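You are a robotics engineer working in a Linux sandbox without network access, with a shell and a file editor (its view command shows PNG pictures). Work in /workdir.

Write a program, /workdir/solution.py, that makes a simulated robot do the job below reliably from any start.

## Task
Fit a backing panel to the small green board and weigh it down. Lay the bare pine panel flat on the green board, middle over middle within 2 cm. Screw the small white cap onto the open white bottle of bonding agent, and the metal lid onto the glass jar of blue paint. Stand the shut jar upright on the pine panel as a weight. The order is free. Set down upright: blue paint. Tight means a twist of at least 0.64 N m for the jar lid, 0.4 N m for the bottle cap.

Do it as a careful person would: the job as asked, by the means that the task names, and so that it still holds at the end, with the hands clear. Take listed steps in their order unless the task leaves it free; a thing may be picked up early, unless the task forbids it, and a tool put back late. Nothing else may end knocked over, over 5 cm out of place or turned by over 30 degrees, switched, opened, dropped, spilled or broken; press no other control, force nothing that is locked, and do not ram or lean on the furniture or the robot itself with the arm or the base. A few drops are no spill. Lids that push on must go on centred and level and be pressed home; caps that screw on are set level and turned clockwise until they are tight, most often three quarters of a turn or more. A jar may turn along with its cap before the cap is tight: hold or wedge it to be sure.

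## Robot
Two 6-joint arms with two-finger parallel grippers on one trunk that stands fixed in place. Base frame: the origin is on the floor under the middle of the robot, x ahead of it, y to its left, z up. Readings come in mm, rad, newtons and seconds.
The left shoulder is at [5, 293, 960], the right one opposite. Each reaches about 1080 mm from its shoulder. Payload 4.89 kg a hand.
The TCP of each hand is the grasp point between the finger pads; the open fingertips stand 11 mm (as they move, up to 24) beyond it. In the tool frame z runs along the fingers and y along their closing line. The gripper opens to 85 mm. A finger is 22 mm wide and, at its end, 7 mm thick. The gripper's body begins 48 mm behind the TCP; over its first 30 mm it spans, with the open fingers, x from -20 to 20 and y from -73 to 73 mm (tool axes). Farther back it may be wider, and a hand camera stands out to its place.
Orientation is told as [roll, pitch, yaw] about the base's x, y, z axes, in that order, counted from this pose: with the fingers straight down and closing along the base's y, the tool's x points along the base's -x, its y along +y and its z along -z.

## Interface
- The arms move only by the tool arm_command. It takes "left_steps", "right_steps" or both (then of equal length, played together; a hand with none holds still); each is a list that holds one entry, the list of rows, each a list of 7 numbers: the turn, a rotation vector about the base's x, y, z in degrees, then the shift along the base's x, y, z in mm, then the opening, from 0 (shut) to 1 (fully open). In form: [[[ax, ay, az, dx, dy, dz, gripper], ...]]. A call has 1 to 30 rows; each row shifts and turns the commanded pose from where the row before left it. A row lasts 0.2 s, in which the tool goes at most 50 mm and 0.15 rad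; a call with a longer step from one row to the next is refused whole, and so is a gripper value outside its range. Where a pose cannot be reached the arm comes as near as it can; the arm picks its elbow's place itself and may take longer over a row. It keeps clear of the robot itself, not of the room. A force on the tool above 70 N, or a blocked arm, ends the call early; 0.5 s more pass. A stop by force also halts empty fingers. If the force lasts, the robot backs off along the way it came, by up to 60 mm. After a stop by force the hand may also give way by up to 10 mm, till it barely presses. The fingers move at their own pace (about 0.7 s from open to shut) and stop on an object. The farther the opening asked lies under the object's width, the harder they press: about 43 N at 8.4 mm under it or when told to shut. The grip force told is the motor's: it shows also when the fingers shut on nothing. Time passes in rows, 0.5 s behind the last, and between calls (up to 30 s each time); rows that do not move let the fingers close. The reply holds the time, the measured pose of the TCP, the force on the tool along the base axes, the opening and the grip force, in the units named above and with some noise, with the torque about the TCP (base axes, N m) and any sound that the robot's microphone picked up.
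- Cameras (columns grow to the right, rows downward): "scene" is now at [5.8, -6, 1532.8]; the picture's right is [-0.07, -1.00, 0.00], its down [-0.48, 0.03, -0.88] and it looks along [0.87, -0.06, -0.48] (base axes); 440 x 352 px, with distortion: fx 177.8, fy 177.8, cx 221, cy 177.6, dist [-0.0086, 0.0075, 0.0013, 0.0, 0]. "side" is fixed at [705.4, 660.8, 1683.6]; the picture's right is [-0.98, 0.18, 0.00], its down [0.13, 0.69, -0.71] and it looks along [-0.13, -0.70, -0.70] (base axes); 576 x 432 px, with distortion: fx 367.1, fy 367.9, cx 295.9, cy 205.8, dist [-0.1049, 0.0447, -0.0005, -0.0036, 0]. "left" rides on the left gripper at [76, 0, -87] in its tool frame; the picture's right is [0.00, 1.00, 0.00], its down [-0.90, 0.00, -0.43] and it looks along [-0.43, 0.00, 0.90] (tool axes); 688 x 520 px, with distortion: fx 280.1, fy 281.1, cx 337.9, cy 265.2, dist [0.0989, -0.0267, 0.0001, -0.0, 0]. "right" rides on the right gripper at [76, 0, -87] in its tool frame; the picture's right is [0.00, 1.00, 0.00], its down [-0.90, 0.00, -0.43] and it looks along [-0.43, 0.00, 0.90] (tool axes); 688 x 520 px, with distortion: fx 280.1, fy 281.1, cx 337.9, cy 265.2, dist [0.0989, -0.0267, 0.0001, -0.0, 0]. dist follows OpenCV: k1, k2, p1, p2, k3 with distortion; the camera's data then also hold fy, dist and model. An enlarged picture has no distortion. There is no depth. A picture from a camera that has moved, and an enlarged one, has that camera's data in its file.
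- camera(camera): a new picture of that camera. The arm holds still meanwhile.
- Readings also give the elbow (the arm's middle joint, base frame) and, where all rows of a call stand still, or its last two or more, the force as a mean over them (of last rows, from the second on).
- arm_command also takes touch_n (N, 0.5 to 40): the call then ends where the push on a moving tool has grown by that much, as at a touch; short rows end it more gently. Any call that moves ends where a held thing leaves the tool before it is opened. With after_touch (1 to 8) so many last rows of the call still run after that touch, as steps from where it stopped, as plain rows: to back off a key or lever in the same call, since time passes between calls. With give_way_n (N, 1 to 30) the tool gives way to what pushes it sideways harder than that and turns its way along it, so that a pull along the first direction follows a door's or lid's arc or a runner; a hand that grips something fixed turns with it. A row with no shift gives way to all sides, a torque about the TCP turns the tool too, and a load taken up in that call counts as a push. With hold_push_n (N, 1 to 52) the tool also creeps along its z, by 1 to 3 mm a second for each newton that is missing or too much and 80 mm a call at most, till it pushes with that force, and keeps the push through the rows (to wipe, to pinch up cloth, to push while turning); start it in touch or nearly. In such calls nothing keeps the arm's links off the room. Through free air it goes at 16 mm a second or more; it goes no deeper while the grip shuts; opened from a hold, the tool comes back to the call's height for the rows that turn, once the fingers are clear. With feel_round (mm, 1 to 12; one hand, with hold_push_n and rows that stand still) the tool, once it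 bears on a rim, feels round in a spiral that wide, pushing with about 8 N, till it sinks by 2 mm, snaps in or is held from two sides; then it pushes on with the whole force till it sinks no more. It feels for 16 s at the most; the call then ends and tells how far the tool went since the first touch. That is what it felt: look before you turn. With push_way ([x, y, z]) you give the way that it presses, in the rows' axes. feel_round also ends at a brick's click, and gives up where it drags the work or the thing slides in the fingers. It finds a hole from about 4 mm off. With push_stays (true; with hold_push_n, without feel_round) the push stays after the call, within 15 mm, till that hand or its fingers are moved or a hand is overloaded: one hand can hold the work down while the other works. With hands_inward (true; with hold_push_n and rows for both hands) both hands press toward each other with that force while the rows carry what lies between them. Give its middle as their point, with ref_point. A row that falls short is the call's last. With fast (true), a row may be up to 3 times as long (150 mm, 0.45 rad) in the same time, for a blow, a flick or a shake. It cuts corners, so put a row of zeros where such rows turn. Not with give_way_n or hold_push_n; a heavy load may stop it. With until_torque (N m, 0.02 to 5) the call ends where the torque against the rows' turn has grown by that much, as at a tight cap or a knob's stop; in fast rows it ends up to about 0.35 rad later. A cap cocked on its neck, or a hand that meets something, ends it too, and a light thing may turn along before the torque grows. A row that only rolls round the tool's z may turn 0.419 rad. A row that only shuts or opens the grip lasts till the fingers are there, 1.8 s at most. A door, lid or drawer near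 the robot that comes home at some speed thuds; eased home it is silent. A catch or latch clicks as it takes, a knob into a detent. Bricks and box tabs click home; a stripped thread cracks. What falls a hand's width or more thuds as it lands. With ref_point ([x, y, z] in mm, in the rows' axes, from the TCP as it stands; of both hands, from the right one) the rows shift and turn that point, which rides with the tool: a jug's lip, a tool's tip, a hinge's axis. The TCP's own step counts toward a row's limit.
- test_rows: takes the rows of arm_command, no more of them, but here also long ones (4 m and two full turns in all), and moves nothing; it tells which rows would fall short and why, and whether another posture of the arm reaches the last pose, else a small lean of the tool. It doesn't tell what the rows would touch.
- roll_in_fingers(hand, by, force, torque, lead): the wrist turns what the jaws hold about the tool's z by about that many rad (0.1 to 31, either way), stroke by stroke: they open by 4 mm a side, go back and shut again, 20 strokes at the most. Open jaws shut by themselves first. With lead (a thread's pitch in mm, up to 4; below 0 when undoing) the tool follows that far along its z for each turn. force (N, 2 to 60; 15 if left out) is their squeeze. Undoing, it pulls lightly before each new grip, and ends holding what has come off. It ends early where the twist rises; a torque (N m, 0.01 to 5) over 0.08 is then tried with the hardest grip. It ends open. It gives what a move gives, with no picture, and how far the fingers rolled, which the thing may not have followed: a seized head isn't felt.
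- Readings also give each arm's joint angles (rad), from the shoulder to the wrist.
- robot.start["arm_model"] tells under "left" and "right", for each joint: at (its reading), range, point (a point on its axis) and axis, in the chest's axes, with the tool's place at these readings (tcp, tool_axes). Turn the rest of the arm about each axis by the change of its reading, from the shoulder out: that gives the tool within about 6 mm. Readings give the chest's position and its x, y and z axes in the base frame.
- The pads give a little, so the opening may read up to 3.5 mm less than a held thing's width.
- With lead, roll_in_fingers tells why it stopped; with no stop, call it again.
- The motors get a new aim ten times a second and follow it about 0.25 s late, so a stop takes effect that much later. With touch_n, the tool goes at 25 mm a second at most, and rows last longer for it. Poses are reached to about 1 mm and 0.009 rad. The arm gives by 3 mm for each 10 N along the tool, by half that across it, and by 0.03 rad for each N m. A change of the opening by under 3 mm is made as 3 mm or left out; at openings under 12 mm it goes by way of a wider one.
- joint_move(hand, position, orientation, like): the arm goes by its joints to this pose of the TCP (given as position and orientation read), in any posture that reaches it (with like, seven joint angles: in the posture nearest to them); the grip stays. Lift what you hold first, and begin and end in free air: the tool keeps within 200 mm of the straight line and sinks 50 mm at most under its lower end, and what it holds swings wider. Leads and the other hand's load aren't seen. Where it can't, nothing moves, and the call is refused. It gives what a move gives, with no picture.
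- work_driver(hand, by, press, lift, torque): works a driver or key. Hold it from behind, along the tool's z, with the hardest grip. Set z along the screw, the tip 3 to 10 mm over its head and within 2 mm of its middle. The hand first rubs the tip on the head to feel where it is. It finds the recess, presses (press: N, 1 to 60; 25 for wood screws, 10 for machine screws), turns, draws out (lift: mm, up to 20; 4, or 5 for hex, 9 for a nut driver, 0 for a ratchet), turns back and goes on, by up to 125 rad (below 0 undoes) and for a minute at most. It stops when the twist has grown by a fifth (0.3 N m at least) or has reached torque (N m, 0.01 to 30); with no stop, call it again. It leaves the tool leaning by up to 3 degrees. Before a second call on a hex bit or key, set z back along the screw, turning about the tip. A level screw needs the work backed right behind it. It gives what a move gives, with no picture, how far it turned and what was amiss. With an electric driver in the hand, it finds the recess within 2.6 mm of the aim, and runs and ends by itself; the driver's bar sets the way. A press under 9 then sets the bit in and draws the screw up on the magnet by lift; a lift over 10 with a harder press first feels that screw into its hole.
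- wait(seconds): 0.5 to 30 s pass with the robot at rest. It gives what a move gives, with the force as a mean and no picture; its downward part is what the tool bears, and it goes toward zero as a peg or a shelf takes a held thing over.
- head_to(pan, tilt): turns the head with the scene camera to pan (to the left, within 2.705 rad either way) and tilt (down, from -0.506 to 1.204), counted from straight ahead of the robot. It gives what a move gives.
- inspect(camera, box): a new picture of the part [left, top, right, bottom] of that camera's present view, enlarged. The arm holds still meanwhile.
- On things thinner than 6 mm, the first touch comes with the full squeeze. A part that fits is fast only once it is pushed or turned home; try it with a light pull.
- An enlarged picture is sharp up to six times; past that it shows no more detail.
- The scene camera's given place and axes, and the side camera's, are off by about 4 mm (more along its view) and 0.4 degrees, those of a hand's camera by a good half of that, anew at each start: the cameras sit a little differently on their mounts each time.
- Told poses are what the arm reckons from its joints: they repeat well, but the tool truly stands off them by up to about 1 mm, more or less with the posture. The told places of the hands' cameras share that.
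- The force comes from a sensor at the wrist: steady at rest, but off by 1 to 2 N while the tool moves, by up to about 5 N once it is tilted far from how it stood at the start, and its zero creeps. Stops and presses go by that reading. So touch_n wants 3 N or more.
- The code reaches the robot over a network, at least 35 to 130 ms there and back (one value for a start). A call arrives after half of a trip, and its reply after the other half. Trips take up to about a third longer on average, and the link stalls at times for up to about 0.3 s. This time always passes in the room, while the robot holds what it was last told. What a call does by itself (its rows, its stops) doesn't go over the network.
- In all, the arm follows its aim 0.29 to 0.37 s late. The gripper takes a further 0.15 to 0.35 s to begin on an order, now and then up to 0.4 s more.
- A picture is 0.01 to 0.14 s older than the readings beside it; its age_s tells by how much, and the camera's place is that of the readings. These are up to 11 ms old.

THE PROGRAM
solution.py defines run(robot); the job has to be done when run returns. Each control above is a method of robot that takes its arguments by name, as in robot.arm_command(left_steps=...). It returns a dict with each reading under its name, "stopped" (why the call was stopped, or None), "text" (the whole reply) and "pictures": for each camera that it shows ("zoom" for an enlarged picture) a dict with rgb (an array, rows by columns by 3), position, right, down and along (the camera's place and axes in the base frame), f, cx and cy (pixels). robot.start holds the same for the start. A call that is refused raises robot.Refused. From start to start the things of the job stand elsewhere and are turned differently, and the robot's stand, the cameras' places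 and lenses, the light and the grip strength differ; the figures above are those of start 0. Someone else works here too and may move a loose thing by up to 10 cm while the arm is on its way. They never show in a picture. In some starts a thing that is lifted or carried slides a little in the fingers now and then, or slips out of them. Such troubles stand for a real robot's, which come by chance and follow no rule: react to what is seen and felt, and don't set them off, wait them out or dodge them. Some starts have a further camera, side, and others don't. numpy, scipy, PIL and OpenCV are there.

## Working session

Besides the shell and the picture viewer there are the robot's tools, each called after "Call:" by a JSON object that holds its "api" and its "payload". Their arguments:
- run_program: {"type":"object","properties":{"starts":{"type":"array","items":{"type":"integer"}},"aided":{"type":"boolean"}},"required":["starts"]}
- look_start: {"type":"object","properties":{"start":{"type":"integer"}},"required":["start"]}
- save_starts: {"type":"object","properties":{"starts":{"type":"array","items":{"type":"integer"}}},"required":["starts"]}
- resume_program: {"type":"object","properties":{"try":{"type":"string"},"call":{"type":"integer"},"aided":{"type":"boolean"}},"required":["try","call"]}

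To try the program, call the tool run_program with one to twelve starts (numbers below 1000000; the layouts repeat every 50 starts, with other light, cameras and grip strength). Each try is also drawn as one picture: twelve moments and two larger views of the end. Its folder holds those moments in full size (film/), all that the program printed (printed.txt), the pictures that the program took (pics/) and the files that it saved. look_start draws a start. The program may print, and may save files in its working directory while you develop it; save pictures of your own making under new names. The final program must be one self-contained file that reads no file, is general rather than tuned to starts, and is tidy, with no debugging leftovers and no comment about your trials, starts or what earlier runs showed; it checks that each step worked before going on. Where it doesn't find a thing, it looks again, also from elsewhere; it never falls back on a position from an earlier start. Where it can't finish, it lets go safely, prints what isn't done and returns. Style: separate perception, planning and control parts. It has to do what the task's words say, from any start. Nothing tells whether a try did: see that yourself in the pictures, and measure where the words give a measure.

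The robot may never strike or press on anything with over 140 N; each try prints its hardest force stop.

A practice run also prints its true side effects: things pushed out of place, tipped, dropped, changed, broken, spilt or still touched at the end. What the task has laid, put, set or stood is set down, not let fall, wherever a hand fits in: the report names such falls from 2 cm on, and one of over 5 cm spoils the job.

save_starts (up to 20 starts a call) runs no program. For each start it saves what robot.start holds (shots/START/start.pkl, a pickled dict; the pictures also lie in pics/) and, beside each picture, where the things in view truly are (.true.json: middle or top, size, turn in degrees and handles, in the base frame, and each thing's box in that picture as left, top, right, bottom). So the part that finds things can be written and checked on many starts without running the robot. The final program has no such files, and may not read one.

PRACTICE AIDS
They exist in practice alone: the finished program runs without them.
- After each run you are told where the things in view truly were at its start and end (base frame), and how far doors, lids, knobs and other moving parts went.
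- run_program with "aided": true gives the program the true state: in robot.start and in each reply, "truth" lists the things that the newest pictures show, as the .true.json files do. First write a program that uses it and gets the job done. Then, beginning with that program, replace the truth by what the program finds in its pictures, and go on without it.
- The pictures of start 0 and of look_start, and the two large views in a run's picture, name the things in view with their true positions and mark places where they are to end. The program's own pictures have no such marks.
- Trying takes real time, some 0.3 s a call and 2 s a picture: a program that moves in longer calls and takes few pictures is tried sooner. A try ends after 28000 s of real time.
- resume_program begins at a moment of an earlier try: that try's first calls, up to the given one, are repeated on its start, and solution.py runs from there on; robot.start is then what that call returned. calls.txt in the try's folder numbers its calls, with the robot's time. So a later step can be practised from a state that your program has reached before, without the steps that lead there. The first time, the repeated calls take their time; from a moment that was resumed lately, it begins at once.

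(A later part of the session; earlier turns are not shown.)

```bash
cd /workdir && cat src/40_arms.py src/50_hands.py
```

```text
# ======================================================================================================
# Control: the arms and their cameras
# ======================================================================================================

STILL = np.zeros(6)
ROWS_PER_CALL = 30


def steps_along(poses):
    """The turn (degrees) and shift from each pose to the next."""
    return [np.concatenate([np.degrees(turn_vector(b.axes @ a.axes.T)), b.at - a.at]) for a, b in zip(poses, poses[1:])]


def twist(degrees):
    """A step that turns about the vertical; clockwise is below zero."""
    return np.array([0, 0, degrees, 0, 0, 0])


class Arms:
    """Moves both arms and keeps their latest readings."""

    def __init__(self, robot):
        self.robot, self.reading = robot, robot.start
        self.asked = dict.fromkeys(HANDS, OPEN)
        self.lenses = {hand: Lens() for hand in HANDS}

    def read(self, hand, name):
        return np.array(self.reading[f"{hand}_{name}"], float)

    def pose(self, hand):
        axes = Rotation.from_euler("xyz", self.read(hand, "orientation")).as_matrix() @ FINGERS_DOWN
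        return Pose(self.read(hand, "position"), axes)

    def opening(self, hand):
        return float(self.read(hand, "opening"))

    def view(self, hand):
        return View(self.robot.camera(camera=hand)["pictures"][hand], self.opening(hand), self.lenses[hand])

    def play(self, steps, **options):
        """Play each hand's steps together; return why the robot stopped them early, or None."""
        count = max(map(len, steps.values()))
        rows = {hand: [[*map(float, step), self.asked[hand] / OPEN] for step in own + [STILL] * (count - len(own))]
                for hand, own in steps.items()}
        for first in range(0, count, ROWS_PER_CALL):
            part = {f"{hand}_steps": [own[first:first + ROWS_PER_CALL]] for hand, own in rows.items()}
            try:
                self.reading = self.robot.arm_command(**part, **options)
            except self.robot.Refused as refusal:
                raise Trouble(f"a motion was refused: {refusal}") from refusal
            if self.reading["stopped"]:
                break
        return self.reading["stopped"]

    def follow(self, paths, **options):
        """Take each hand along its poses, the first of which is where it is."""
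        stopped = self.play({hand: steps_along(poses) + [STILL] for hand, poses in paths.items()}, **options)
        if stopped:
            raise Trouble(stopped)
        if any(self.pose(hand).gap(poses[-1])[0] > 10 for hand, poses in paths.items()):
            raise Trouble("an arm fell short of its aim")

    def move(self, goals, step=30.0, **options):
        """Take each hand straight to its goal."""
        self.follow({hand: line(self.pose(hand), goal, step) for hand, goal in goals.items()}, **options)

    def settle(self, goals):
        """Take each hand straight to a near goal, and make up for what it misses by."""
        for _ in range(3):
            misses = [self.pose(hand).gap(goal) for hand, goal in goals.items()]
            if all(distance < 0.8 and angle < 0.01 for distance, angle in misses):
                break
            self.move(goals, 10.0)

    def approach(self, goals):
        """Go slowly to goals that lie close to things; a touch on the way is trouble."""
        self.move(goals, 5.0, touch_n=8)
        self.settle(goals)

    def feel_along(self, hands, shift):
        """Shift the hands gently until they meet resistance; return whether they did."""
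        count = math.ceil(norm(shift) / 1.25)
        return bool(self.play(dict.fromkeys(hands, [np.append(np.zeros(3), shift / count)] * count), touch_n=4))

    def rest(self):
        """Stand still for a moment, so that the forces are read as means."""
        self.reading = self.robot.wait(seconds=0.5)

    def undo_thread(self, hand):
        try:
            self.reading = self.robot.roll_in_fingers(hand=hand, by=-12, force=40, lead=-3)
        except self.robot.Refused as refusal:
            raise Trouble(f"unscrewing was refused: {refusal}") from refusal

    def set_opening(self, hand, opening):
        self.asked[hand] = opening
        self.play({hand: [STILL]})

    def holds(self, hand, width):
        return width - 6 < self.opening(hand) < width + 3 and self.read(hand, "grip_force") > 8


# ======================================================================================================
# Control: carrying out the planned steps
# ======================================================================================================

NEAR = 15.0                             # a thing that is farther off than this has been moved
SEATED_DEPTH = {CAP: 3.0, LID: 5.5}     # the least depth of a closure's foot under the rim when it sits on the thread
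HOME_DEPTH = 9.5                        # and when it is screwed down
SNUG_TORQUE = {CAP: 0.12, LID: 0.2}
LEAST_TORQUE = {CAP: 0.4, LID: 0.64}


@dataclass(frozen=True)
class Load:
    """A thing in a grip: where it was taken from, and the place of its foot in the tool frame."""
    grip: Grip
    thing: Thing
    foot: np.ndarray

    def placed(self, tool):
        return replace(self.thing, at=tool.to_base(self.foot))


class Pinch:
    """Both hands at the panel, whose frame they keep track of."""
    FORCE = 9.0

    def __init__(self, arms, laying, pose):
        self.arms, self.laying, self.pose = arms, laying, pose
        self.gap, self.idle = 0.0, None

    def squeeze(self):
        apart = self.arms.read("left", "force") - self.arms.read("right", "force")
        return (apart - self.idle) @ self.pose.axes[:, 1] / 2

    def holds(self):
        self.arms.rest()
        return self.squeeze() > self.FORCE / 3

    def take(self):
        arms = self.arms
        arms.approach(self.laying.goals(self.pose, 8))
        arms.rest()
        self.idle = arms.read("left", "force") - arms.read("right", "force")
        arms.move(self.laying.goals(self.pose, 0), 2.0)
        self.press()

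    def press(self):
        self.gap = 0.0
        self.arms.rest()
        while (missing := self.FORCE - self.squeeze()) > 1.5:
            if self.gap < -7:
                raise Trouble("the panel is not between the hands")
            inward = min(2.0, missing / 2.6)
            self.shift_outward(-inward)
            self.gap -= inward

    def shift_outward(self, distance):
        count = math.ceil(abs(distance) / 2)
        step = np.concatenate([np.zeros(3), self.pose.axes[:, 1] * distance / count])
        self.arms.play({hand: [SIDE[hand] * step] * count + [STILL] * 3 for hand in HANDS})

    def follow(self, poses, step=25.0):
        poses = smooth_path(poses, step)
        try:
            self.arms.follow({hand: [self.laying.goals(pose, self.gap)[hand] for pose in poses] for hand in HANDS})
        finally:
            tool = self.arms.pose("left").at
            self.pose = min(poses[::-1], key=lambda pose: norm(self.laying.goals(pose, 0)["left"].at - tool) // 5)

    def set_down(self, goal):
        """Lower the panel to a goal; return whether it has met something there."""
        self.follow([self.pose, goal + UP * max(8.0, self.pose.at[2] - goal.at[2]), goal + UP * 8], 10.0)
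        height = self.arms.pose("left").at[2]
        touched = self.arms.feel_along(HANDS, UP * -16)
        self.pose += UP * (self.arms.pose("left").at[2] - height)
        return touched

    def let_go(self):
        if self.idle is not None:
            self.shift_outward(4 - self.gap)
        self.arms.move({hand: self.arms.pose(hand) + UP * 80 for hand in HANDS}, 15.0)


class Worker:
    """Carries out planned steps, checks by sight and feel as it goes, and keeps track of where things should be."""

    def __init__(self, arms):
        self.arms, self.planned = arms, None
        self.taken_from = {}

    @property
    def scene(self):
        arms = {hand: Arm(hand, self.arms.pose(hand), self.arms.opening(hand)) for hand in HANDS}
        return replace(self.planned, arms=arms)

    def look(self, hands):
        return [self.arms.view(hand) for hand in hands]

    def locate(self, views, thing):
        """The thing's exact place, as the hands see it from close by."""
        found = Sight(views, self.planned.others(thing)).locate(thing)
        if found is None:
            raise Trouble(f"the {thing.shape.name} is not where it was expected")
        self.planned = self.planned.with_thing(found)
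        return found

    def confirm(self, views, thing):
        found = self.locate(views, thing)
        if norm(found.at - thing.at) > NEAR:
            raise Trouble(f"the {thing.shape.name} has been moved")
        return found

    def travel(self, hand, goal, opening):
        gap, poses = plan_transit(self.scene, hand, self.arms.pose(hand), goal, opening)
        if gap < 3:
            raise NoWay(f"no clear way for the {hand} hand")
        self.arms.asked[hand] = opening
        self.arms.follow({hand: poses})

    def go_home(self):
        """Take both hands clear by the roomiest way there is, and by feel where that is tight."""
        for hand in HANDS:
            if self.arms.pose(hand).gap(HOME[hand])[0] > NEAR:
                gap, poses = plan_transit(self.scene, hand, self.arms.pose(hand), HOME[hand], self.arms.asked[hand])
                self.arms.follow({hand: poses}, **({"touch_n": 10} if gap < 0 else {}))

    @contextmanager
    def gripping(self, grip, thing, hard=False):
        """Look where exactly a thing is and shut the hand on it; after the block, let go and draw back."""
        arms, hand = self.arms, grip.hand
        self.travel(hand, grip.pose + grip.back, grip.opening)
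        if grip.lookout:
            self.travel(OTHER[hand], grip.lookout, OPEN)
        found = self.confirm(self.look([OTHER[hand] if grip.lookout else hand]), thing)
        pose = grip.pose + (found.at - thing.at)
        arms.move({hand: pose + grip.back})
        try:
            arms.approach({hand: pose})
            arms.set_opening(hand, 0 if hard else grip.gentle)
            if not arms.holds(hand, grip.width):
                raise Trouble(f"the {thing.shape.name} is not between the fingers")
            yield Load(grip, found, arms.pose(hand).to_local(found.at))
        finally:
            arms.set_opening(hand, min(arms.opening(hand) + 4, grip.opening))
            arms.set_opening(hand, grip.opening)
            arms.move({hand: arms.pose(hand) + grip.back}, 10.0)

    def holds(self, load):
        return self.arms.holds(load.grip.hand, load.grip.width)

    def bring(self, load, goal):
        """Carry a held thing to just above a goal."""
        hand = load.grip.hand
        pose = self.arms.pose(hand)
        shifts = carry_route(self.scene, hand, pose, load.placed(pose), goal)
        if shifts is None:
            raise NoWay(f"no way to carry the {load.thing.shape.name}")
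        self.arms.follow({hand: smooth_path([pose] + [pose + shift for shift in shifts], 16.0)})
        if not self.holds(load):
            raise Trouble(f"the {load.thing.shape.name} has slipped out")
        self.planned = self.planned.with_thing(load.placed(self.arms.pose(hand)))

    def set_down(self, load, goal):
        """Lower a held thing by feel, as it may have slid, and a little more, so that the hand no longer bears it."""
        arms, hand = self.arms, load.grip.hand
        shift = goal - load.placed(arms.pose(hand)).at
        above = min(-shift[2], OVER_THINGS)
        arms.move({hand: arms.pose(hand) + (shift + UP * above)}, 10.0)
        if not arms.feel_along([hand], UP * -(above + 10)):
            raise Trouble(f"nothing was felt under the {load.thing.shape.name}")
        arms.move({hand: arms.pose(hand) + UP * -4})
        self.planned = self.planned.with_thing(replace(load.thing, at=goal))

    @contextmanager
    def putting_back(self, load):
        """If the block meets trouble while the thing is still held, set that down where it came from."""
        try:
            yield
        except Trouble:
            self.arms.rest()
            if self.holds(load):
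                self.arms.set_opening(load.grip.hand, load.grip.gentle)
                self.bring(load, load.thing.at)
                self.set_down(load, load.thing.at)
            raise

    def carry(self, plan):
        with self.gripping(plan.grip, plan.thing) as load, self.putting_back(load):
            self.taken_from.setdefault(load.thing.shape.name, load.thing.at)
            goal = plan.goal
            self.bring(load, goal)
            if plan.onto:
                goal = goal + self.confirm(self.look([plan.grip.hand]), plan.onto).at - plan.onto.at
            self.set_down(load, goal)

    def lay(self, plan):
        arms, panel = self.arms, self.planned[PANEL]
        for hand, pose in plan.goals(plan.frame(panel) + UP * 90, 8).items():
            self.travel(hand, pose, plan.opening)
        panel = self.confirm(self.look(HANDS), panel)
        arms.move(plan.goals(plan.frame(panel) + UP * 90, 8))
        pinch = Pinch(arms, plan, plan.frame(panel))
        try:
            pinch.take()
            try:
                if plan.stopover:
                    self.lay_at(pinch, plan.stopover)
                else:
                    self.lay_on_board(pinch)
            except Trouble:
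                if pinch.holds():
                    self.lay_at(pinch, panel)
                raise
        finally:
            pinch.let_go()

    def lay_at(self, pinch, panel):
        goal = pinch.laying.frame(panel)
        pinch.follow(panel_route(self.scene, pinch.laying, pinch.pose, goal, 15))
        pinch.set_down(goal)
        self.planned = self.planned.with_thing(panel)

    def lay_on_board(self, pinch):
        """Lay the held panel on the board, and follow the board if it is moved meanwhile."""
        laying = pinch.laying
        for _ in range(4):
            board = self.planned[BOARD]
            panel = laid_on(board, laying.skew)
            route = panel_route(self.scene, laying, pinch.pose, laying.frame(panel), OVER_BOARD)
            if laying.gap(self.scene, panel) < 2 or not laying.reaches(route):
                break
            pinch.follow(route)
            if not pinch.holds():
                raise Trouble("the panel has slipped out")
            self.planned = self.planned.with_thing(laying.panel(pinch.pose))
            found = self.locate(self.look(HANDS), board)
            if norm(found.at - board.at) < NEAR:
                panel = laid_on(found, laying.skew)
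                touched = pinch.set_down(laying.frame(panel))
                self.planned = self.planned.with_thing(panel)
                board = Sight(self.look(HANDS), self.planned.others(board)).board_under(panel, self.planned.level)
                if touched and norm(board.at - found.at) < 10:
                    return
                self.planned = self.planned.with_thing(board)
                pinch.press()
        raise Trouble("the green board has been moved")

    def shut(self, plan):
        shape = plan.closure.shape
        with self.gripping(plan.hold, plan.container, hard=True) as held:
            container = Sight(self.look([TURNER]), self.planned.others(held.thing)).refine(held.thing)
            fetch = plan_fetching(self.scene, plan.closure, container)
            with self.gripping(fetch.grip, plan.closure) as closure:
                if container.bears(closure.thing):
                    self.unscrew(closure.grip)
                with self.putting_back(closure):
                    self.bring(closure, fetch.goal)
                    idle = self.arms.read(TURNER, "moment")[2]
                    height = self.set_on(container, closure)
                self.planned = self.planned.without(shape)
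                if container.top - self.run_down(closure, height) < HOME_DEPTH:
                    raise Trouble(f"the {shape.name} has jammed before it was down")
                self.tighten(shape, idle)
        self.planned = self.planned.with_thing(replace(container, shape=SHUT[container.shape.name]))

    def unscrew(self, grip):
        """Lift a closure that sits badly off its container, and unscrew it if a light pull does not free it."""
        arms = self.arms
        if arms.feel_along([TURNER], UP * 15):
            arms.undo_thread(TURNER)
            arms.set_opening(TURNER, grip.gentle)
            arms.move({TURNER: arms.pose(TURNER) + UP * 15}, 2.0, touch_n=10)

    def set_on(self, container, closure):
        """Set the closure, held above the neck, down so that it sits on the thread; return the height of its foot."""
        arms, shape = self.arms, closure.thing.shape
        arms.set_opening(TURNER, 0)
        views = self.look([TURNER])
        tool = views[0].tool
        foot = tool.to_local(Sight(views).slid(closure.placed(tool)).at)
        if shape is CAP:    # the lid hides too much of the jar for this
            container = Sight(views, self.planned.others(container)).refine(container)
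        neck = container.at + UP * container.shape.height
        above = tool_pose(neck + UP * 5, math.atan2(-tool.axes[1, 0], -tool.axes[0, 0]))

        def depth():
            return neck[2] - arms.pose(TURNER).to_base(foot)[2]

        arms.settle({TURNER: above + above.axes @ -foot})
        if arms.feel_along([TURNER], UP * -20) and depth() < SEATED_DEPTH[shape]:
            arms.play({TURNER: [STILL] * 3}, hold_push_n=8, feel_round=4)
        if not SEATED_DEPTH[shape] < depth() < 14 or not self.holds(closure):
            raise Trouble(f"the {shape.name} does not sit on the neck")
        return neck[2] - depth()

    def regrip(self, shape, roll, opening):
        """Open, turn the hand back to this angle of its last joint, and shut to this opening."""
        arms = self.arms
        arms.set_opening(TURNER, min(OPEN, shape.pinch[0] + 12))
        back = math.degrees(roll - arms.read(TURNER, "joint angles")[-1])
        count = math.ceil(abs(back) / 20)
        arms.play({TURNER: [twist(back / count)] * count + [STILL] * 2})
        arms.set_opening(TURNER, opening)

    def run_down(self, closure, height):
        """Turn the closure clockwise, stroke by stroke, until it gets snug; return the height of its foot then."""
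        arms, shape = self.arms, closure.thing.shape
        arms.set_opening(TURNER, closure.grip.gentle)
        for _ in range(4):
            above = arms.pose(TURNER).at[2] - height
            count = max(1, int(math.degrees(arms.read(TURNER, "joint angles")[-1] + ROLL_END) / 10.5))
            stopped = arms.play({TURNER: [twist(-10.5)] * count}, hold_push_n=6, until_torque=SNUG_TORQUE[shape])
            height = arms.pose(TURNER).at[2] - above
            if stopped:
                return height
            self.regrip(shape, ROLL_END, closure.grip.gentle)
        raise Trouble(f"the {shape.name} turns and turns without getting tight")

    def tighten(self, shape, idle):
        """Turn on in small steps with the hardest grip until the wrist feels well over the least torque."""
        arms = self.arms
        wanted, torques = 1.4 * LEAST_TORQUE[shape], [0.0]
        arms.set_opening(TURNER, 0)
        while torques[-1] < wanted and len(torques) < 16:
            roll = arms.read(TURNER, "joint angles")[-1]
            if roll < -ROLL_END - 0.1:
                self.regrip(shape, roll + math.pi, 0)
            arms.play({TURNER: [twist(-np.clip((wanted - torques[-1]) / 0.05, 1.5, 3))] + [STILL] * 3})
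            torques.append(arms.read(TURNER, "moment")[2] - idle)
        if max(torques) < 1.1 * LEAST_TORQUE[shape]:
            raise Trouble(f"the {shape.name} did not get tight")
        print(f"The {shape.name} is tight at {max(torques):.2f} N m.")
```

```bash
cd /workdir && cat src/60_job.py src/20_view.py src/23_room.py dev/tail.py dev/build.sh dev/sub.py
```

```text
# ======================================================================================================
# The job: look, choose the next step, do it, and look again
# ======================================================================================================

# Place, yaw and lean (degrees) from which the left hand looks at the counter; the right hand mirrors them.
STATIONS = (((600, 340, 1230), 0, 18), ((620, 135, 1230), 0, 16), ((720, 230, 1150), -80, 0))
FURTHER_STATIONS = (((690, 150, 1170), -25, 25), ((560, 450, 1180), 10, 20))
ROUNDS, TRIES_PER_STEP = 40, 6


class Job:
    def __init__(self, robot):
        self.arms = Arms(robot)
        self.worker = Worker(self.arms)
        self.level, self.fan, self.scene = None, None, None
        self.shut, self.failures = set(), Counter()

    def look_from(self, stations):
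        views = []
        for (x, y, z), yaw, lean in stations:
            poses = {hand: tool_pose([x, y * SIDE[hand], z], rad(yaw) * SIDE[hand], rad(lean)) for hand in HANDS}
            self.arms.move(poses, 45.0)
            views += [self.arms.view(hand) for hand in HANDS]
        return views

    def shapes(self):
        containers = [SHUT[shape.name] if shape.name in self.shut else shape for shape in (BOTTLE, JAR)]
        return [*containers, PANEL, BOARD, *(closure for name, closure in CLOSURE.items() if name not in self.shut)]

    def survey(self):
        """Find all things anew; where one is missing, look from further places too."""
        expected = {}
        if self.scene:
            self.worker.go_home()
            expected = self.worker.planned.things
        self.arms.asked = dict.fromkeys(HANDS, OPEN)
        views = self.look_from(STATIONS)
        if self.level is None:
            self.level = calibrate(views, list(self.arms.lenses.values()))
        things = find_things(views, self.level, self.shapes(), expected)
        if len(things) < len(self.shapes()):
            views += self.look_from(FURTHER_STATIONS)
            things = find_things(views, self.level, self.shapes(), expected)
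        self.arms.move(HOME, 45.0)
        self.fan = self.fan or Sight(views, things.values()).search(FAN, [self.level])
        cover = covered_counter(views, self.level, things.values())
        edge = front_edge(cover)
        clutter = clutter_heights(views, cover, self.level, edge)
        self.scene = make_scene(self.level, things, (self.fan,) if self.fan else (), edge, clutter)
        self.worker.planned = self.scene

    def undone(self):
        """What is still to do, each with its planner, or with None while it has to wait for another step."""
        things = self.scene.things if self.scene else {}

        def lies_on(upper, lower, within):
            upper, lower = things.get(upper.name), things.get(lower.name)
            return upper and lower and abs(upper.at[2] - lower.top) < 5 and norm((upper.at - lower.at)[:2]) < within

        laid, jar_shut, bottle_shut = lies_on(PANEL, BOARD, 13), JAR.name in self.shut, BOTTLE.name in self.shut
        bottle, place = things.get(BOTTLE.name), self.worker.taken_from.get(BOTTLE.name)
        steps = [(LAYING, laid, partial(plan_laying, may_skew=self.failures[LAYING] > 1)),
                 ("shut the paint jar", jar_shut, partial(plan_shutting, shape=JAR, closure=LID)),
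                 ("stand the jar on the panel", lies_on(JAR, PANEL, 18), plan_standing if laid and jar_shut else None),
                 ("shut the bottle", bottle_shut, partial(plan_shutting, shape=BOTTLE, closure=CAP)),
                 (TIDYING, place is None or bottle and norm(bottle.at - place) < 35,
                  partial(plan_return, shape=BOTTLE, place=place) if bottle_shut else None)]
        return {name: planner for name, done, planner in steps if not done}

    def open_steps(self):
        """The steps that may be tried now; one that keeps failing comes after the others, and tidying comes last."""
        steps = [(name, planner) for name, planner in self.undone().items()
                 if planner and self.failures[name] < TRIES_PER_STEP]
        steps = [step for step in steps if step[0] != TIDYING] or steps
        return dict(sorted(steps, key=lambda step: self.failures[step[0]] // 2))

    def do(self, plan):
        if isinstance(plan, Carry):
            self.worker.carry(plan)
        elif isinstance(plan, Laying):
            self.worker.lay(plan)
        else:
            self.worker.shut(plan)
            self.shut.add(plan.container.shape.name)

    def advance(self):
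        """Look and take one step; return whether there was anything left to try."""
        tried = self.open_steps()
        try:
            self.survey()
            tried = self.open_steps()
            if tried:
                name, plan = plan_next(self.scene, tried)
                tried = [name]
                self.do(plan)
        except Trouble as trouble:
            print("Trouble:", trouble)
            self.failures.update(list(tried))
        return bool(tried)

    def stand_clear(self):
        with suppress(Trouble):
            if self.scene:
                self.worker.go_home()


def run(robot):
    job = Job(robot)
    for _ in range(ROUNDS):
        if not job.advance():
            break
    job.stand_clear()
    print("Not done: " + "; ".join(job.undone()) if job.undone() else "The job is done.")
# ======================================================================================================
# Perception: pictures and their geometry
# ======================================================================================================

TOOL_FROM_CAMERA = Pose(np.array([0.0, 30.7, 111.5]), np.array([[0, 1, 0], [-0.903, 0, -0.43], [-0.43, 0, 0.903]]))


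class Lens:
    """What is measured about one hand's camera: the error of its mount (shift, turn) and its tint on grey."""

    def __init__(self):
        self.error = np.zeros(6)
        self.tint = np.zeros(2)


def peak_offset(before, peak, after):
    """Where a parabola through three evenly spaced values peaks, in steps from the middle one."""
    return np.clip(0.5 * (after - before) / np.maximum(2 * peak - before - after, 1e-9), -1, 1)


def blur(image, sigma):
    return cv2.GaussianBlur(image, (0, 0), sigma)


def ramp(value, zero, one):
    return np.clip((value - zero) / (one - zero), 0, 1)


class View:
    """One picture of a hand's camera."""

    def __init__(self, picture, opening, lens):
        self.rgb = np.asarray(picture["rgb"], np.float32)
        self.opening, self.lens = opening, lens
        axes = np.column_stack([picture["right"], picture["down"], picture["along"]])
        self.told = Pose(np.asarray(picture["position"], float), turn(turn_vector(axes)))
        self.tool = self.told.carrying(TOOL_FROM_CAMERA)
        self.focal = np.array([picture["f"], picture.get("fy", picture["f"])])
        self.centre = np.array([picture["cx"], picture["cy"]])
        self.dist = np.asarray(picture.get("dist", np.zeros(5)), float)
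        self.clear = np.ones(self.rgb.shape[:2], np.float32)
        for box in hand_boxes(opening)[:11]:
            corners = np.maximum(box_corners(box + [[-2], [2]]), [-np.inf, -np.inf, -75])
            outline = cv2.convexHull(self.project(self.tool.to_base(corners)).astype(np.int32))
            cv2.fillConvexPoly(self.clear, outline, 0.0)

    @property
    def camera(self):
        return self.told.carrying(Pose(self.lens.error[:3], turn(self.lens.error[3:])))

    def project(self, points):
        local = self.camera.to_local(points)
        flat = np.clip(local[..., :2] / np.maximum(local[..., 2:], 1e-3), -1.4, 1.4)
        x, y = flat[..., 0], flat[..., 1]
        k1, k2, p1, p2, k3 = self.dist
        r2 = x * x + y * y
        gain = 1 + r2 * (k1 + r2 * (k2 + r2 * k3))
        bent = np.stack([x * gain + 2 * p1 * x * y + p2 * (r2 + 2 * x * x),
                         y * gain + p1 * (r2 + 2 * y * y) + 2 * p2 * x * y], -1)
        return bent * self.focal + self.centre

    def on_level(self, sights, level):
        """Where lines of sight, given in the camera's axes, meet a level plane."""
        camera = self.camera
        rays = sights @ camera.axes.T
        return camera.at + rays * ((level - camera.at[2]) / rays[..., 2:])

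    @staticmethod
    def sample(image, pixels):
        """Values of a picture-sized array at pixels of any shape; zero outside of the picture."""
        flat = pixels.reshape(-1, 2).astype(np.float32)
        padded = np.pad(flat, ((0, 256 - len(flat) % 256), (0, 0))).reshape(-1, 256, 2)
        values = cv2.remap(image, padded, None, cv2.INTER_LINEAR)
        return values.reshape(-1, *image.shape[2:])[:len(flat)].reshape(pixels.shape[:-1] + image.shape[2:])

    def sees(self, pixels):
        return self.sample(self.clear, pixels) > 0.99

    @cached_property
    def light(self):
        return np.log(self.rgb.mean(2) + 8)

    @cached_property
    def hue(self):
        """Red and blue against green, as logarithms."""
        channels = np.log(blur(self.rgb, 1.0) + 8)
        return channels[..., ::2] - channels[..., 1:2]

    @cached_property
    def edge_ways(self):
        """Which way the picture's edges run: cosine and sine of twice their normal's angle, faded where weak."""
        colours = np.log(blur(self.rgb, 0.7) + 8)
        dx, dy = (cv2.Sobel(colours, -1, *order, scale=0.125) for order in ((1, 0), (0, 1)))
        xx, yy, xy = (blur((a * b).mean(2), 1.0) for a, b in ((dx, dx), (dy, dy), (dx, dy)))
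        return np.dstack([xx - yy, 2 * xy]) / (xx + yy + 0.025 ** 2)[..., None]

    def runs_along(self, pixels, normals):
        """Near 1 where the picture has an edge with this normal, near 0 on random or empty ground."""
        twice = np.stack([normals[..., 0] ** 2 - normals[..., 1] ** 2, 2 * normals[..., 0] * normals[..., 1]], -1)
        return (self.sample(self.edge_ways, pixels) * twice).sum(-1)

    def across(self, points, tangents):
        """Pixels of points on edges, and the unit directions across these edges in the picture."""
        pixels = self.project(points)
        along = self.project(points + 0.5 * tangents) - pixels
        along /= np.linalg.norm(along, axis=-1, keepdims=True) + 1e-9
        return pixels, np.stack([-along[..., 1], along[..., 0]], -1)

    def nearest_edges(self, points, tangents, reach):
        """For points on a model's edges: the strongest edge within reach (pixels), its normal and contrast."""
        pixels, normals = self.across(points, tangents)
        steps = np.arange(-reach - 1, reach + 1.01, 0.5)
        lines = pixels[:, None] + normals[:, None] * steps[:, None]
        sideways = normals[:, None, ::-1] * [1, -1]
        profile = sum(self.sample(self.rgb, lines + k * sideways) for k in (-1, 0, 1)) / 3
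        slope = np.linalg.norm(profile[:, 2:] - profile[:, :-2], axis=2)
        best = 1 + (slope * (1 - 0.5 * (steps[1:-1] / (reach + 1)) ** 2))[:, 1:-1].argmax(1)
        before, peak, after = (slope[np.arange(len(best)), best + k] for k in (-1, 0, 1))
        offset = steps[1 + best] + 0.5 * peak_offset(before, peak, after)
        contrast = peak / (profile.mean((1, 2)) + 10) * (peak >= np.maximum(before, after))
        return pixels + normals * offset[:, None], normals, contrast


class Grid:
    """Square cells over the part of the counter that the arms can reach."""
    LOW, HIGH = np.array([480.0, -760.0]), np.array([1100.0, 640.0])

    def __init__(self, cell):
        self.cell = cell
        xs, ys = (np.arange(a, b, cell) for a, b in zip(self.LOW, self.HIGH))
        self.xy = np.stack(np.meshgrid(xs, ys, indexing="ij"), -1)
        self.shape = self.xy.shape[:2]

    def points(self, level):
        return np.dstack([self.xy, np.full(self.shape, level)])

    def index(self, xy):
        cells = np.rint((np.asarray(xy)[..., :2] - self.LOW) / self.cell).astype(int)
        return tuple(np.moveaxis(np.clip(cells, 0, np.array(self.shape) - 1), -1, 0))


# ======================================================================================================
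# Perception: the counter's front edge and whatever else stands on the counter
# ======================================================================================================

ROOM_GRID = Grid(5.0)


def covered_counter(views, level, things):
    """For each view a map of the counter: -1 where it shows bare, 1 where something unknown covers it, else 0."""
    laid = [grain(view, level) for view in views]
    for view, (_, seen) in zip(views, laid):
        hidden = np.zeros(GRAIN_GRID.shape, np.uint8)
        for thing in things:
            shadow = view.on_level(view.camera.to_local(thing.skin()), level)
            cells = (shadow[:, 1::-1] - GRAIN_GRID.LOW[::-1]) / GRAIN_GRID.cell
            cv2.fillConvexPoly(hidden, cv2.convexHull(cells.astype(np.int32)), 1)
        seen &= cv2.dilate(hidden, np.ones((15, 15))) == 0
    power = [blur(fine * fine, 5) + 0.003 ** 2 for fine, _ in laid]
    agreement = np.full((len(views), *GRAIN_GRID.shape), -np.inf, np.float32)
    for a, b in itertools.combinations(range(len(views)), 2):
        alike = blur(laid[a][0] * laid[b][0], 5) / np.sqrt(power[a] * power[b])
        alike[~(laid[a][1] & laid[b][1])] = -np.inf
        agreement[[a, b]] = np.maximum(agreement[[a, b]], alike)
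    bare = [cv2.morphologyEx((own > 0.5).astype(np.uint8), cv2.MORPH_OPEN, np.ones((15, 15))) > 0 for own in agreement]
    return np.where(bare, -1, np.isfinite(agreement)).astype(np.int8)


def front_edge(cover):
    """The x at which the bare counter begins."""
    share = (cover < 0).any(0)[:, 200:-200].mean(1)
    return GRAIN_GRID.xy[np.argmax(share > 0.4), 0, 0]


def clutter_heights(views, cover, level, edge):
    """How high each cell may be filled: space counts as empty once bare counter is seen through it."""
    heights = np.zeros(ROOM_GRID.shape)
    filled = ROOM_GRID.xy[..., 0] > edge + 25
    for height in np.arange(5, 200, 10):
        points = ROOM_GRID.points(level + height)
        votes = np.array([own[GRAIN_GRID.index(view.on_level(view.camera.to_local(points), level))]
                          for view, own in zip(views, cover)])
        filled &= (votes >= 0).all(0) & ((votes > 0).sum(0) >= 2)
        heights[filled] = height + 5
    return ndimage.grey_closing(ndimage.grey_opening(heights, size=(4, 4)), size=(5, 5))




# ---------------------------------------------------------------- DEBUG TAIL (dev only)
import pickle, time, traceback, os
_print = print
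LOG = open('log.txt', 'w', buffering=1)
def print(*a, **k):
    _print(*a, file=LOG)
    if str(a[0]).startswith(('Trouble', 'Not done', 'The job', 'END')): _print(*a)
np.set_printoptions(precision=2, suppress=True, linewidth=200)
TN = {'pine panel': 'pine sample board', 'green board': 'green sample board', 'bottle': 'spare bonding agent bottle',
      'paint jar': 'blue paint jar', 'jar lid': 'jar lid', 'bottle cap': 'bottle cap'}
DBG = dict(truth={}, n=0, clock=0, views=[], moved={})
def _tat(name):
    t = DBG['truth'].get(TN[name])
    return None if t is None else np.array([*t['centre'][:2], t['foot_top_z'][0]])
def _err(th):
    t = _tat(th.shape.name)
    if t is None: return ''
    T = DBG['truth'][TN[th.shape.name]]
    return f"err {th.at - t}" + (f" dyaw {np.degrees(wrap(th.yaw - rad(T['yaw']), math.pi)):.1f}" if isinstance(th.shape, Board) else '') + (f" TILT {T['tilt']}" if T['tilt'] > 2 else '')
class Spy:
    def __init__(s, r): s.r = r; s.start = r.start; s.Refused = r.Refused; s.note(r.start)
    def note(s, rep):
        for t in rep.get('truth') or []:
            o = DBG['truth'].get(t['name'])
            if o and t['name'] in TN.values() and norm(np.array(o['centre']) - t['centre']) > 15:
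                print(f"      truth: {t['name'][-10:]} {o['centre']} -> {t['centre']} tilt {t['tilt']}")
            DBG['truth'][t['name']] = t
    def __getattr__(s, name):
        def call(**k):
            DBG['n'] += 1
            rep = getattr(s.r, name)(**k)
            if 'clock' in rep:
                DBG['clock'] = rep['clock']; DBG.setdefault('M', []).append(rep['left_moment'][2])
                hs = [h for h in HANDS if h + '_steps' in k] or HANDS
                ex = [l for l in rep['text'].split('\n') if not l.startswith(('left', 'right', 'chest', 'head pan', 'clock', 'stopped'))]
                o = {a: b for a, b in k.items() if not a.endswith('_steps')}
                print(f"   #{DBG['n']} t{rep['clock']:.0f}", *[f"{h[0]}{len(k.get(h + '_steps', [[]])[0])} {rep[h + '_position']} F{rep[h + '_force']} M{rep[h + '_moment'][2]} op{rep[h + '_opening']} g{rep[h + '_grip_force']} q{rep[h + '_joint angles'][-1]:.2f}" for h in hs], o or '', (rep['stopped'] or '')[:150], ex or '')
            s.note(rep)
            return rep
        return call
_view = Arms.view
def view(self, hand):
    pic = self.robot.camera(camera=hand)["pictures"][hand]
    v = View(pic, self.opening(hand), self.lenses[hand])
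    v.rec = dict(pic=pic, op=self.opening(hand), hand=hand, truth=dict(DBG['truth']), n=DBG['n'])
    return v
Arms.view = view
def _dump(tag, views, **more):
    pickle.dump(dict(log=[v.rec for v in views], lens=[(v.lens.error, v.lens.tint) for v in views], truth=dict(DBG['truth']), **more), open(f"{DBG['n']:03d}_{tag}.pkl", 'wb'))
_look = Worker.look
def look(self, hands):
    s = _look(self, hands); _dump('look', s, level=self.planned.level, things={k: (t.at, t.yaw, t.shape.height) for k, t in self.planned.things.items()}); return s
Worker.look = look
_track = Sight.track
def track(self, thing, *a, **k):
    r = _track(self, thing, *a, **k)
    if len(self.views) <= 2: print(f"  track {thing.shape.name} moved {r[0].at - thing.at} support {r[1]:.2f} {_err(r[0])}")
    return r
Sight.track = track
_ref = Sight.refine
def refine(self, thing):
    r = _ref(self, thing); print(f"  refine {thing.shape.name} moved {r.at - thing.at} {_err(r)}"); return r
Sight.refine = refine
_find = find_things
def find_things(views, level, shapes, *a, **k):
    t = time.process_time(); th = _find(views, level, shapes, *a, **k)
    print(f"SURVEY #{DBG['n']} t{DBG['clock']:.0f} level {level:.1f} cpu {time.process_time() - t:.1f}", 'MISSING' * (len(th) < len(shapes)), [s.name for s in shapes if s.name not in th] or '')
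    for x in th.values(): print(f"  {x.shape.name} {x.at} {Sight(views).support(x):.2f} {_err(x)}")
    _dump('survey', views, level=level, shapes=[(s.name, s.height) for s in shapes])
    return th
_do = Job.do
def do(self, plan):
    if isinstance(plan, Carry):
        z = plan.grip.pose.axes[:, 2]
        print('STEP carry', plan.thing.shape.name, plan.thing.at, '->', plan.goal, plan.grip.hand, 'lean %.0f' % np.degrees(np.arccos(min(1, -z[2]))))
    elif isinstance(plan, Laying): print('STEP lay', np.degrees(list(plan.leans.values())), 'ends' * plan.by_ends, plan.skew, plan.stopover and (plan.stopover.at, plan.stopover.yaw), 'fan', self.fan and self.fan.at)
    else: print('STEP shut', plan.container.shape.name)
    _do(self, plan)
Job.do = do
_rd = Worker.run_down
def run_down(self, closure, height):
    top = self.planned[JAR if closure.thing.shape is LID else BOTTLE].top
    h = _rd(self, closure, height); print(f'  depths {top - height:.1f} -> {top - h:.1f}'); return h
Worker.run_down = run_down
_ti = Worker.tighten
def tighten(self, shape, idle):
    DBG['M'] = []
    try: _ti(self, shape, idle)
    finally: print('  torques', shape.name, np.array(DBG['M']) - idle)
Worker.tighten = tighten
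_bu = Sight.board_under
def board_under(self, panel, level):
    r = _bu(self, panel, level)
    if len(self.views) <= 2: print(f"  under {r.at - panel.at} {_err(r)}")
    return r
Sight.board_under = board_under
_run = run
def run(robot):
    try: _run(Spy(robot))
    except Exception: traceback.print_exc(file=__import__('sys').stdout); raise
    print('END t', DBG['clock'], 'cpu %.0f' % time.process_time())
#!/bin/bash
# dev/build.sh [debug]  -> solution.py
cd /workdir; cat src/*.py > solution.py
if [ "$1" = debug ]; then cat dev/tail.py >> solution.py; fi
python -c "import ast;ast.parse(open('/workdir/solution.py').read())" && wc -l solution.py
def sub(path,*pairs):
    path='/workdir/src/'+path if not path.startswith('/') else path
    s=open(path).read()
    for a,b in pairs:
        if isinstance(a,tuple):
            i=s.index(a[0]); j=s.index(a[1],i) if a[1] else len(s); s=s[:i]+b+s[j:]
        else:
            assert a in s,(path,a); s=s.replace(a,b)
    open(path,'w').write(s)
```

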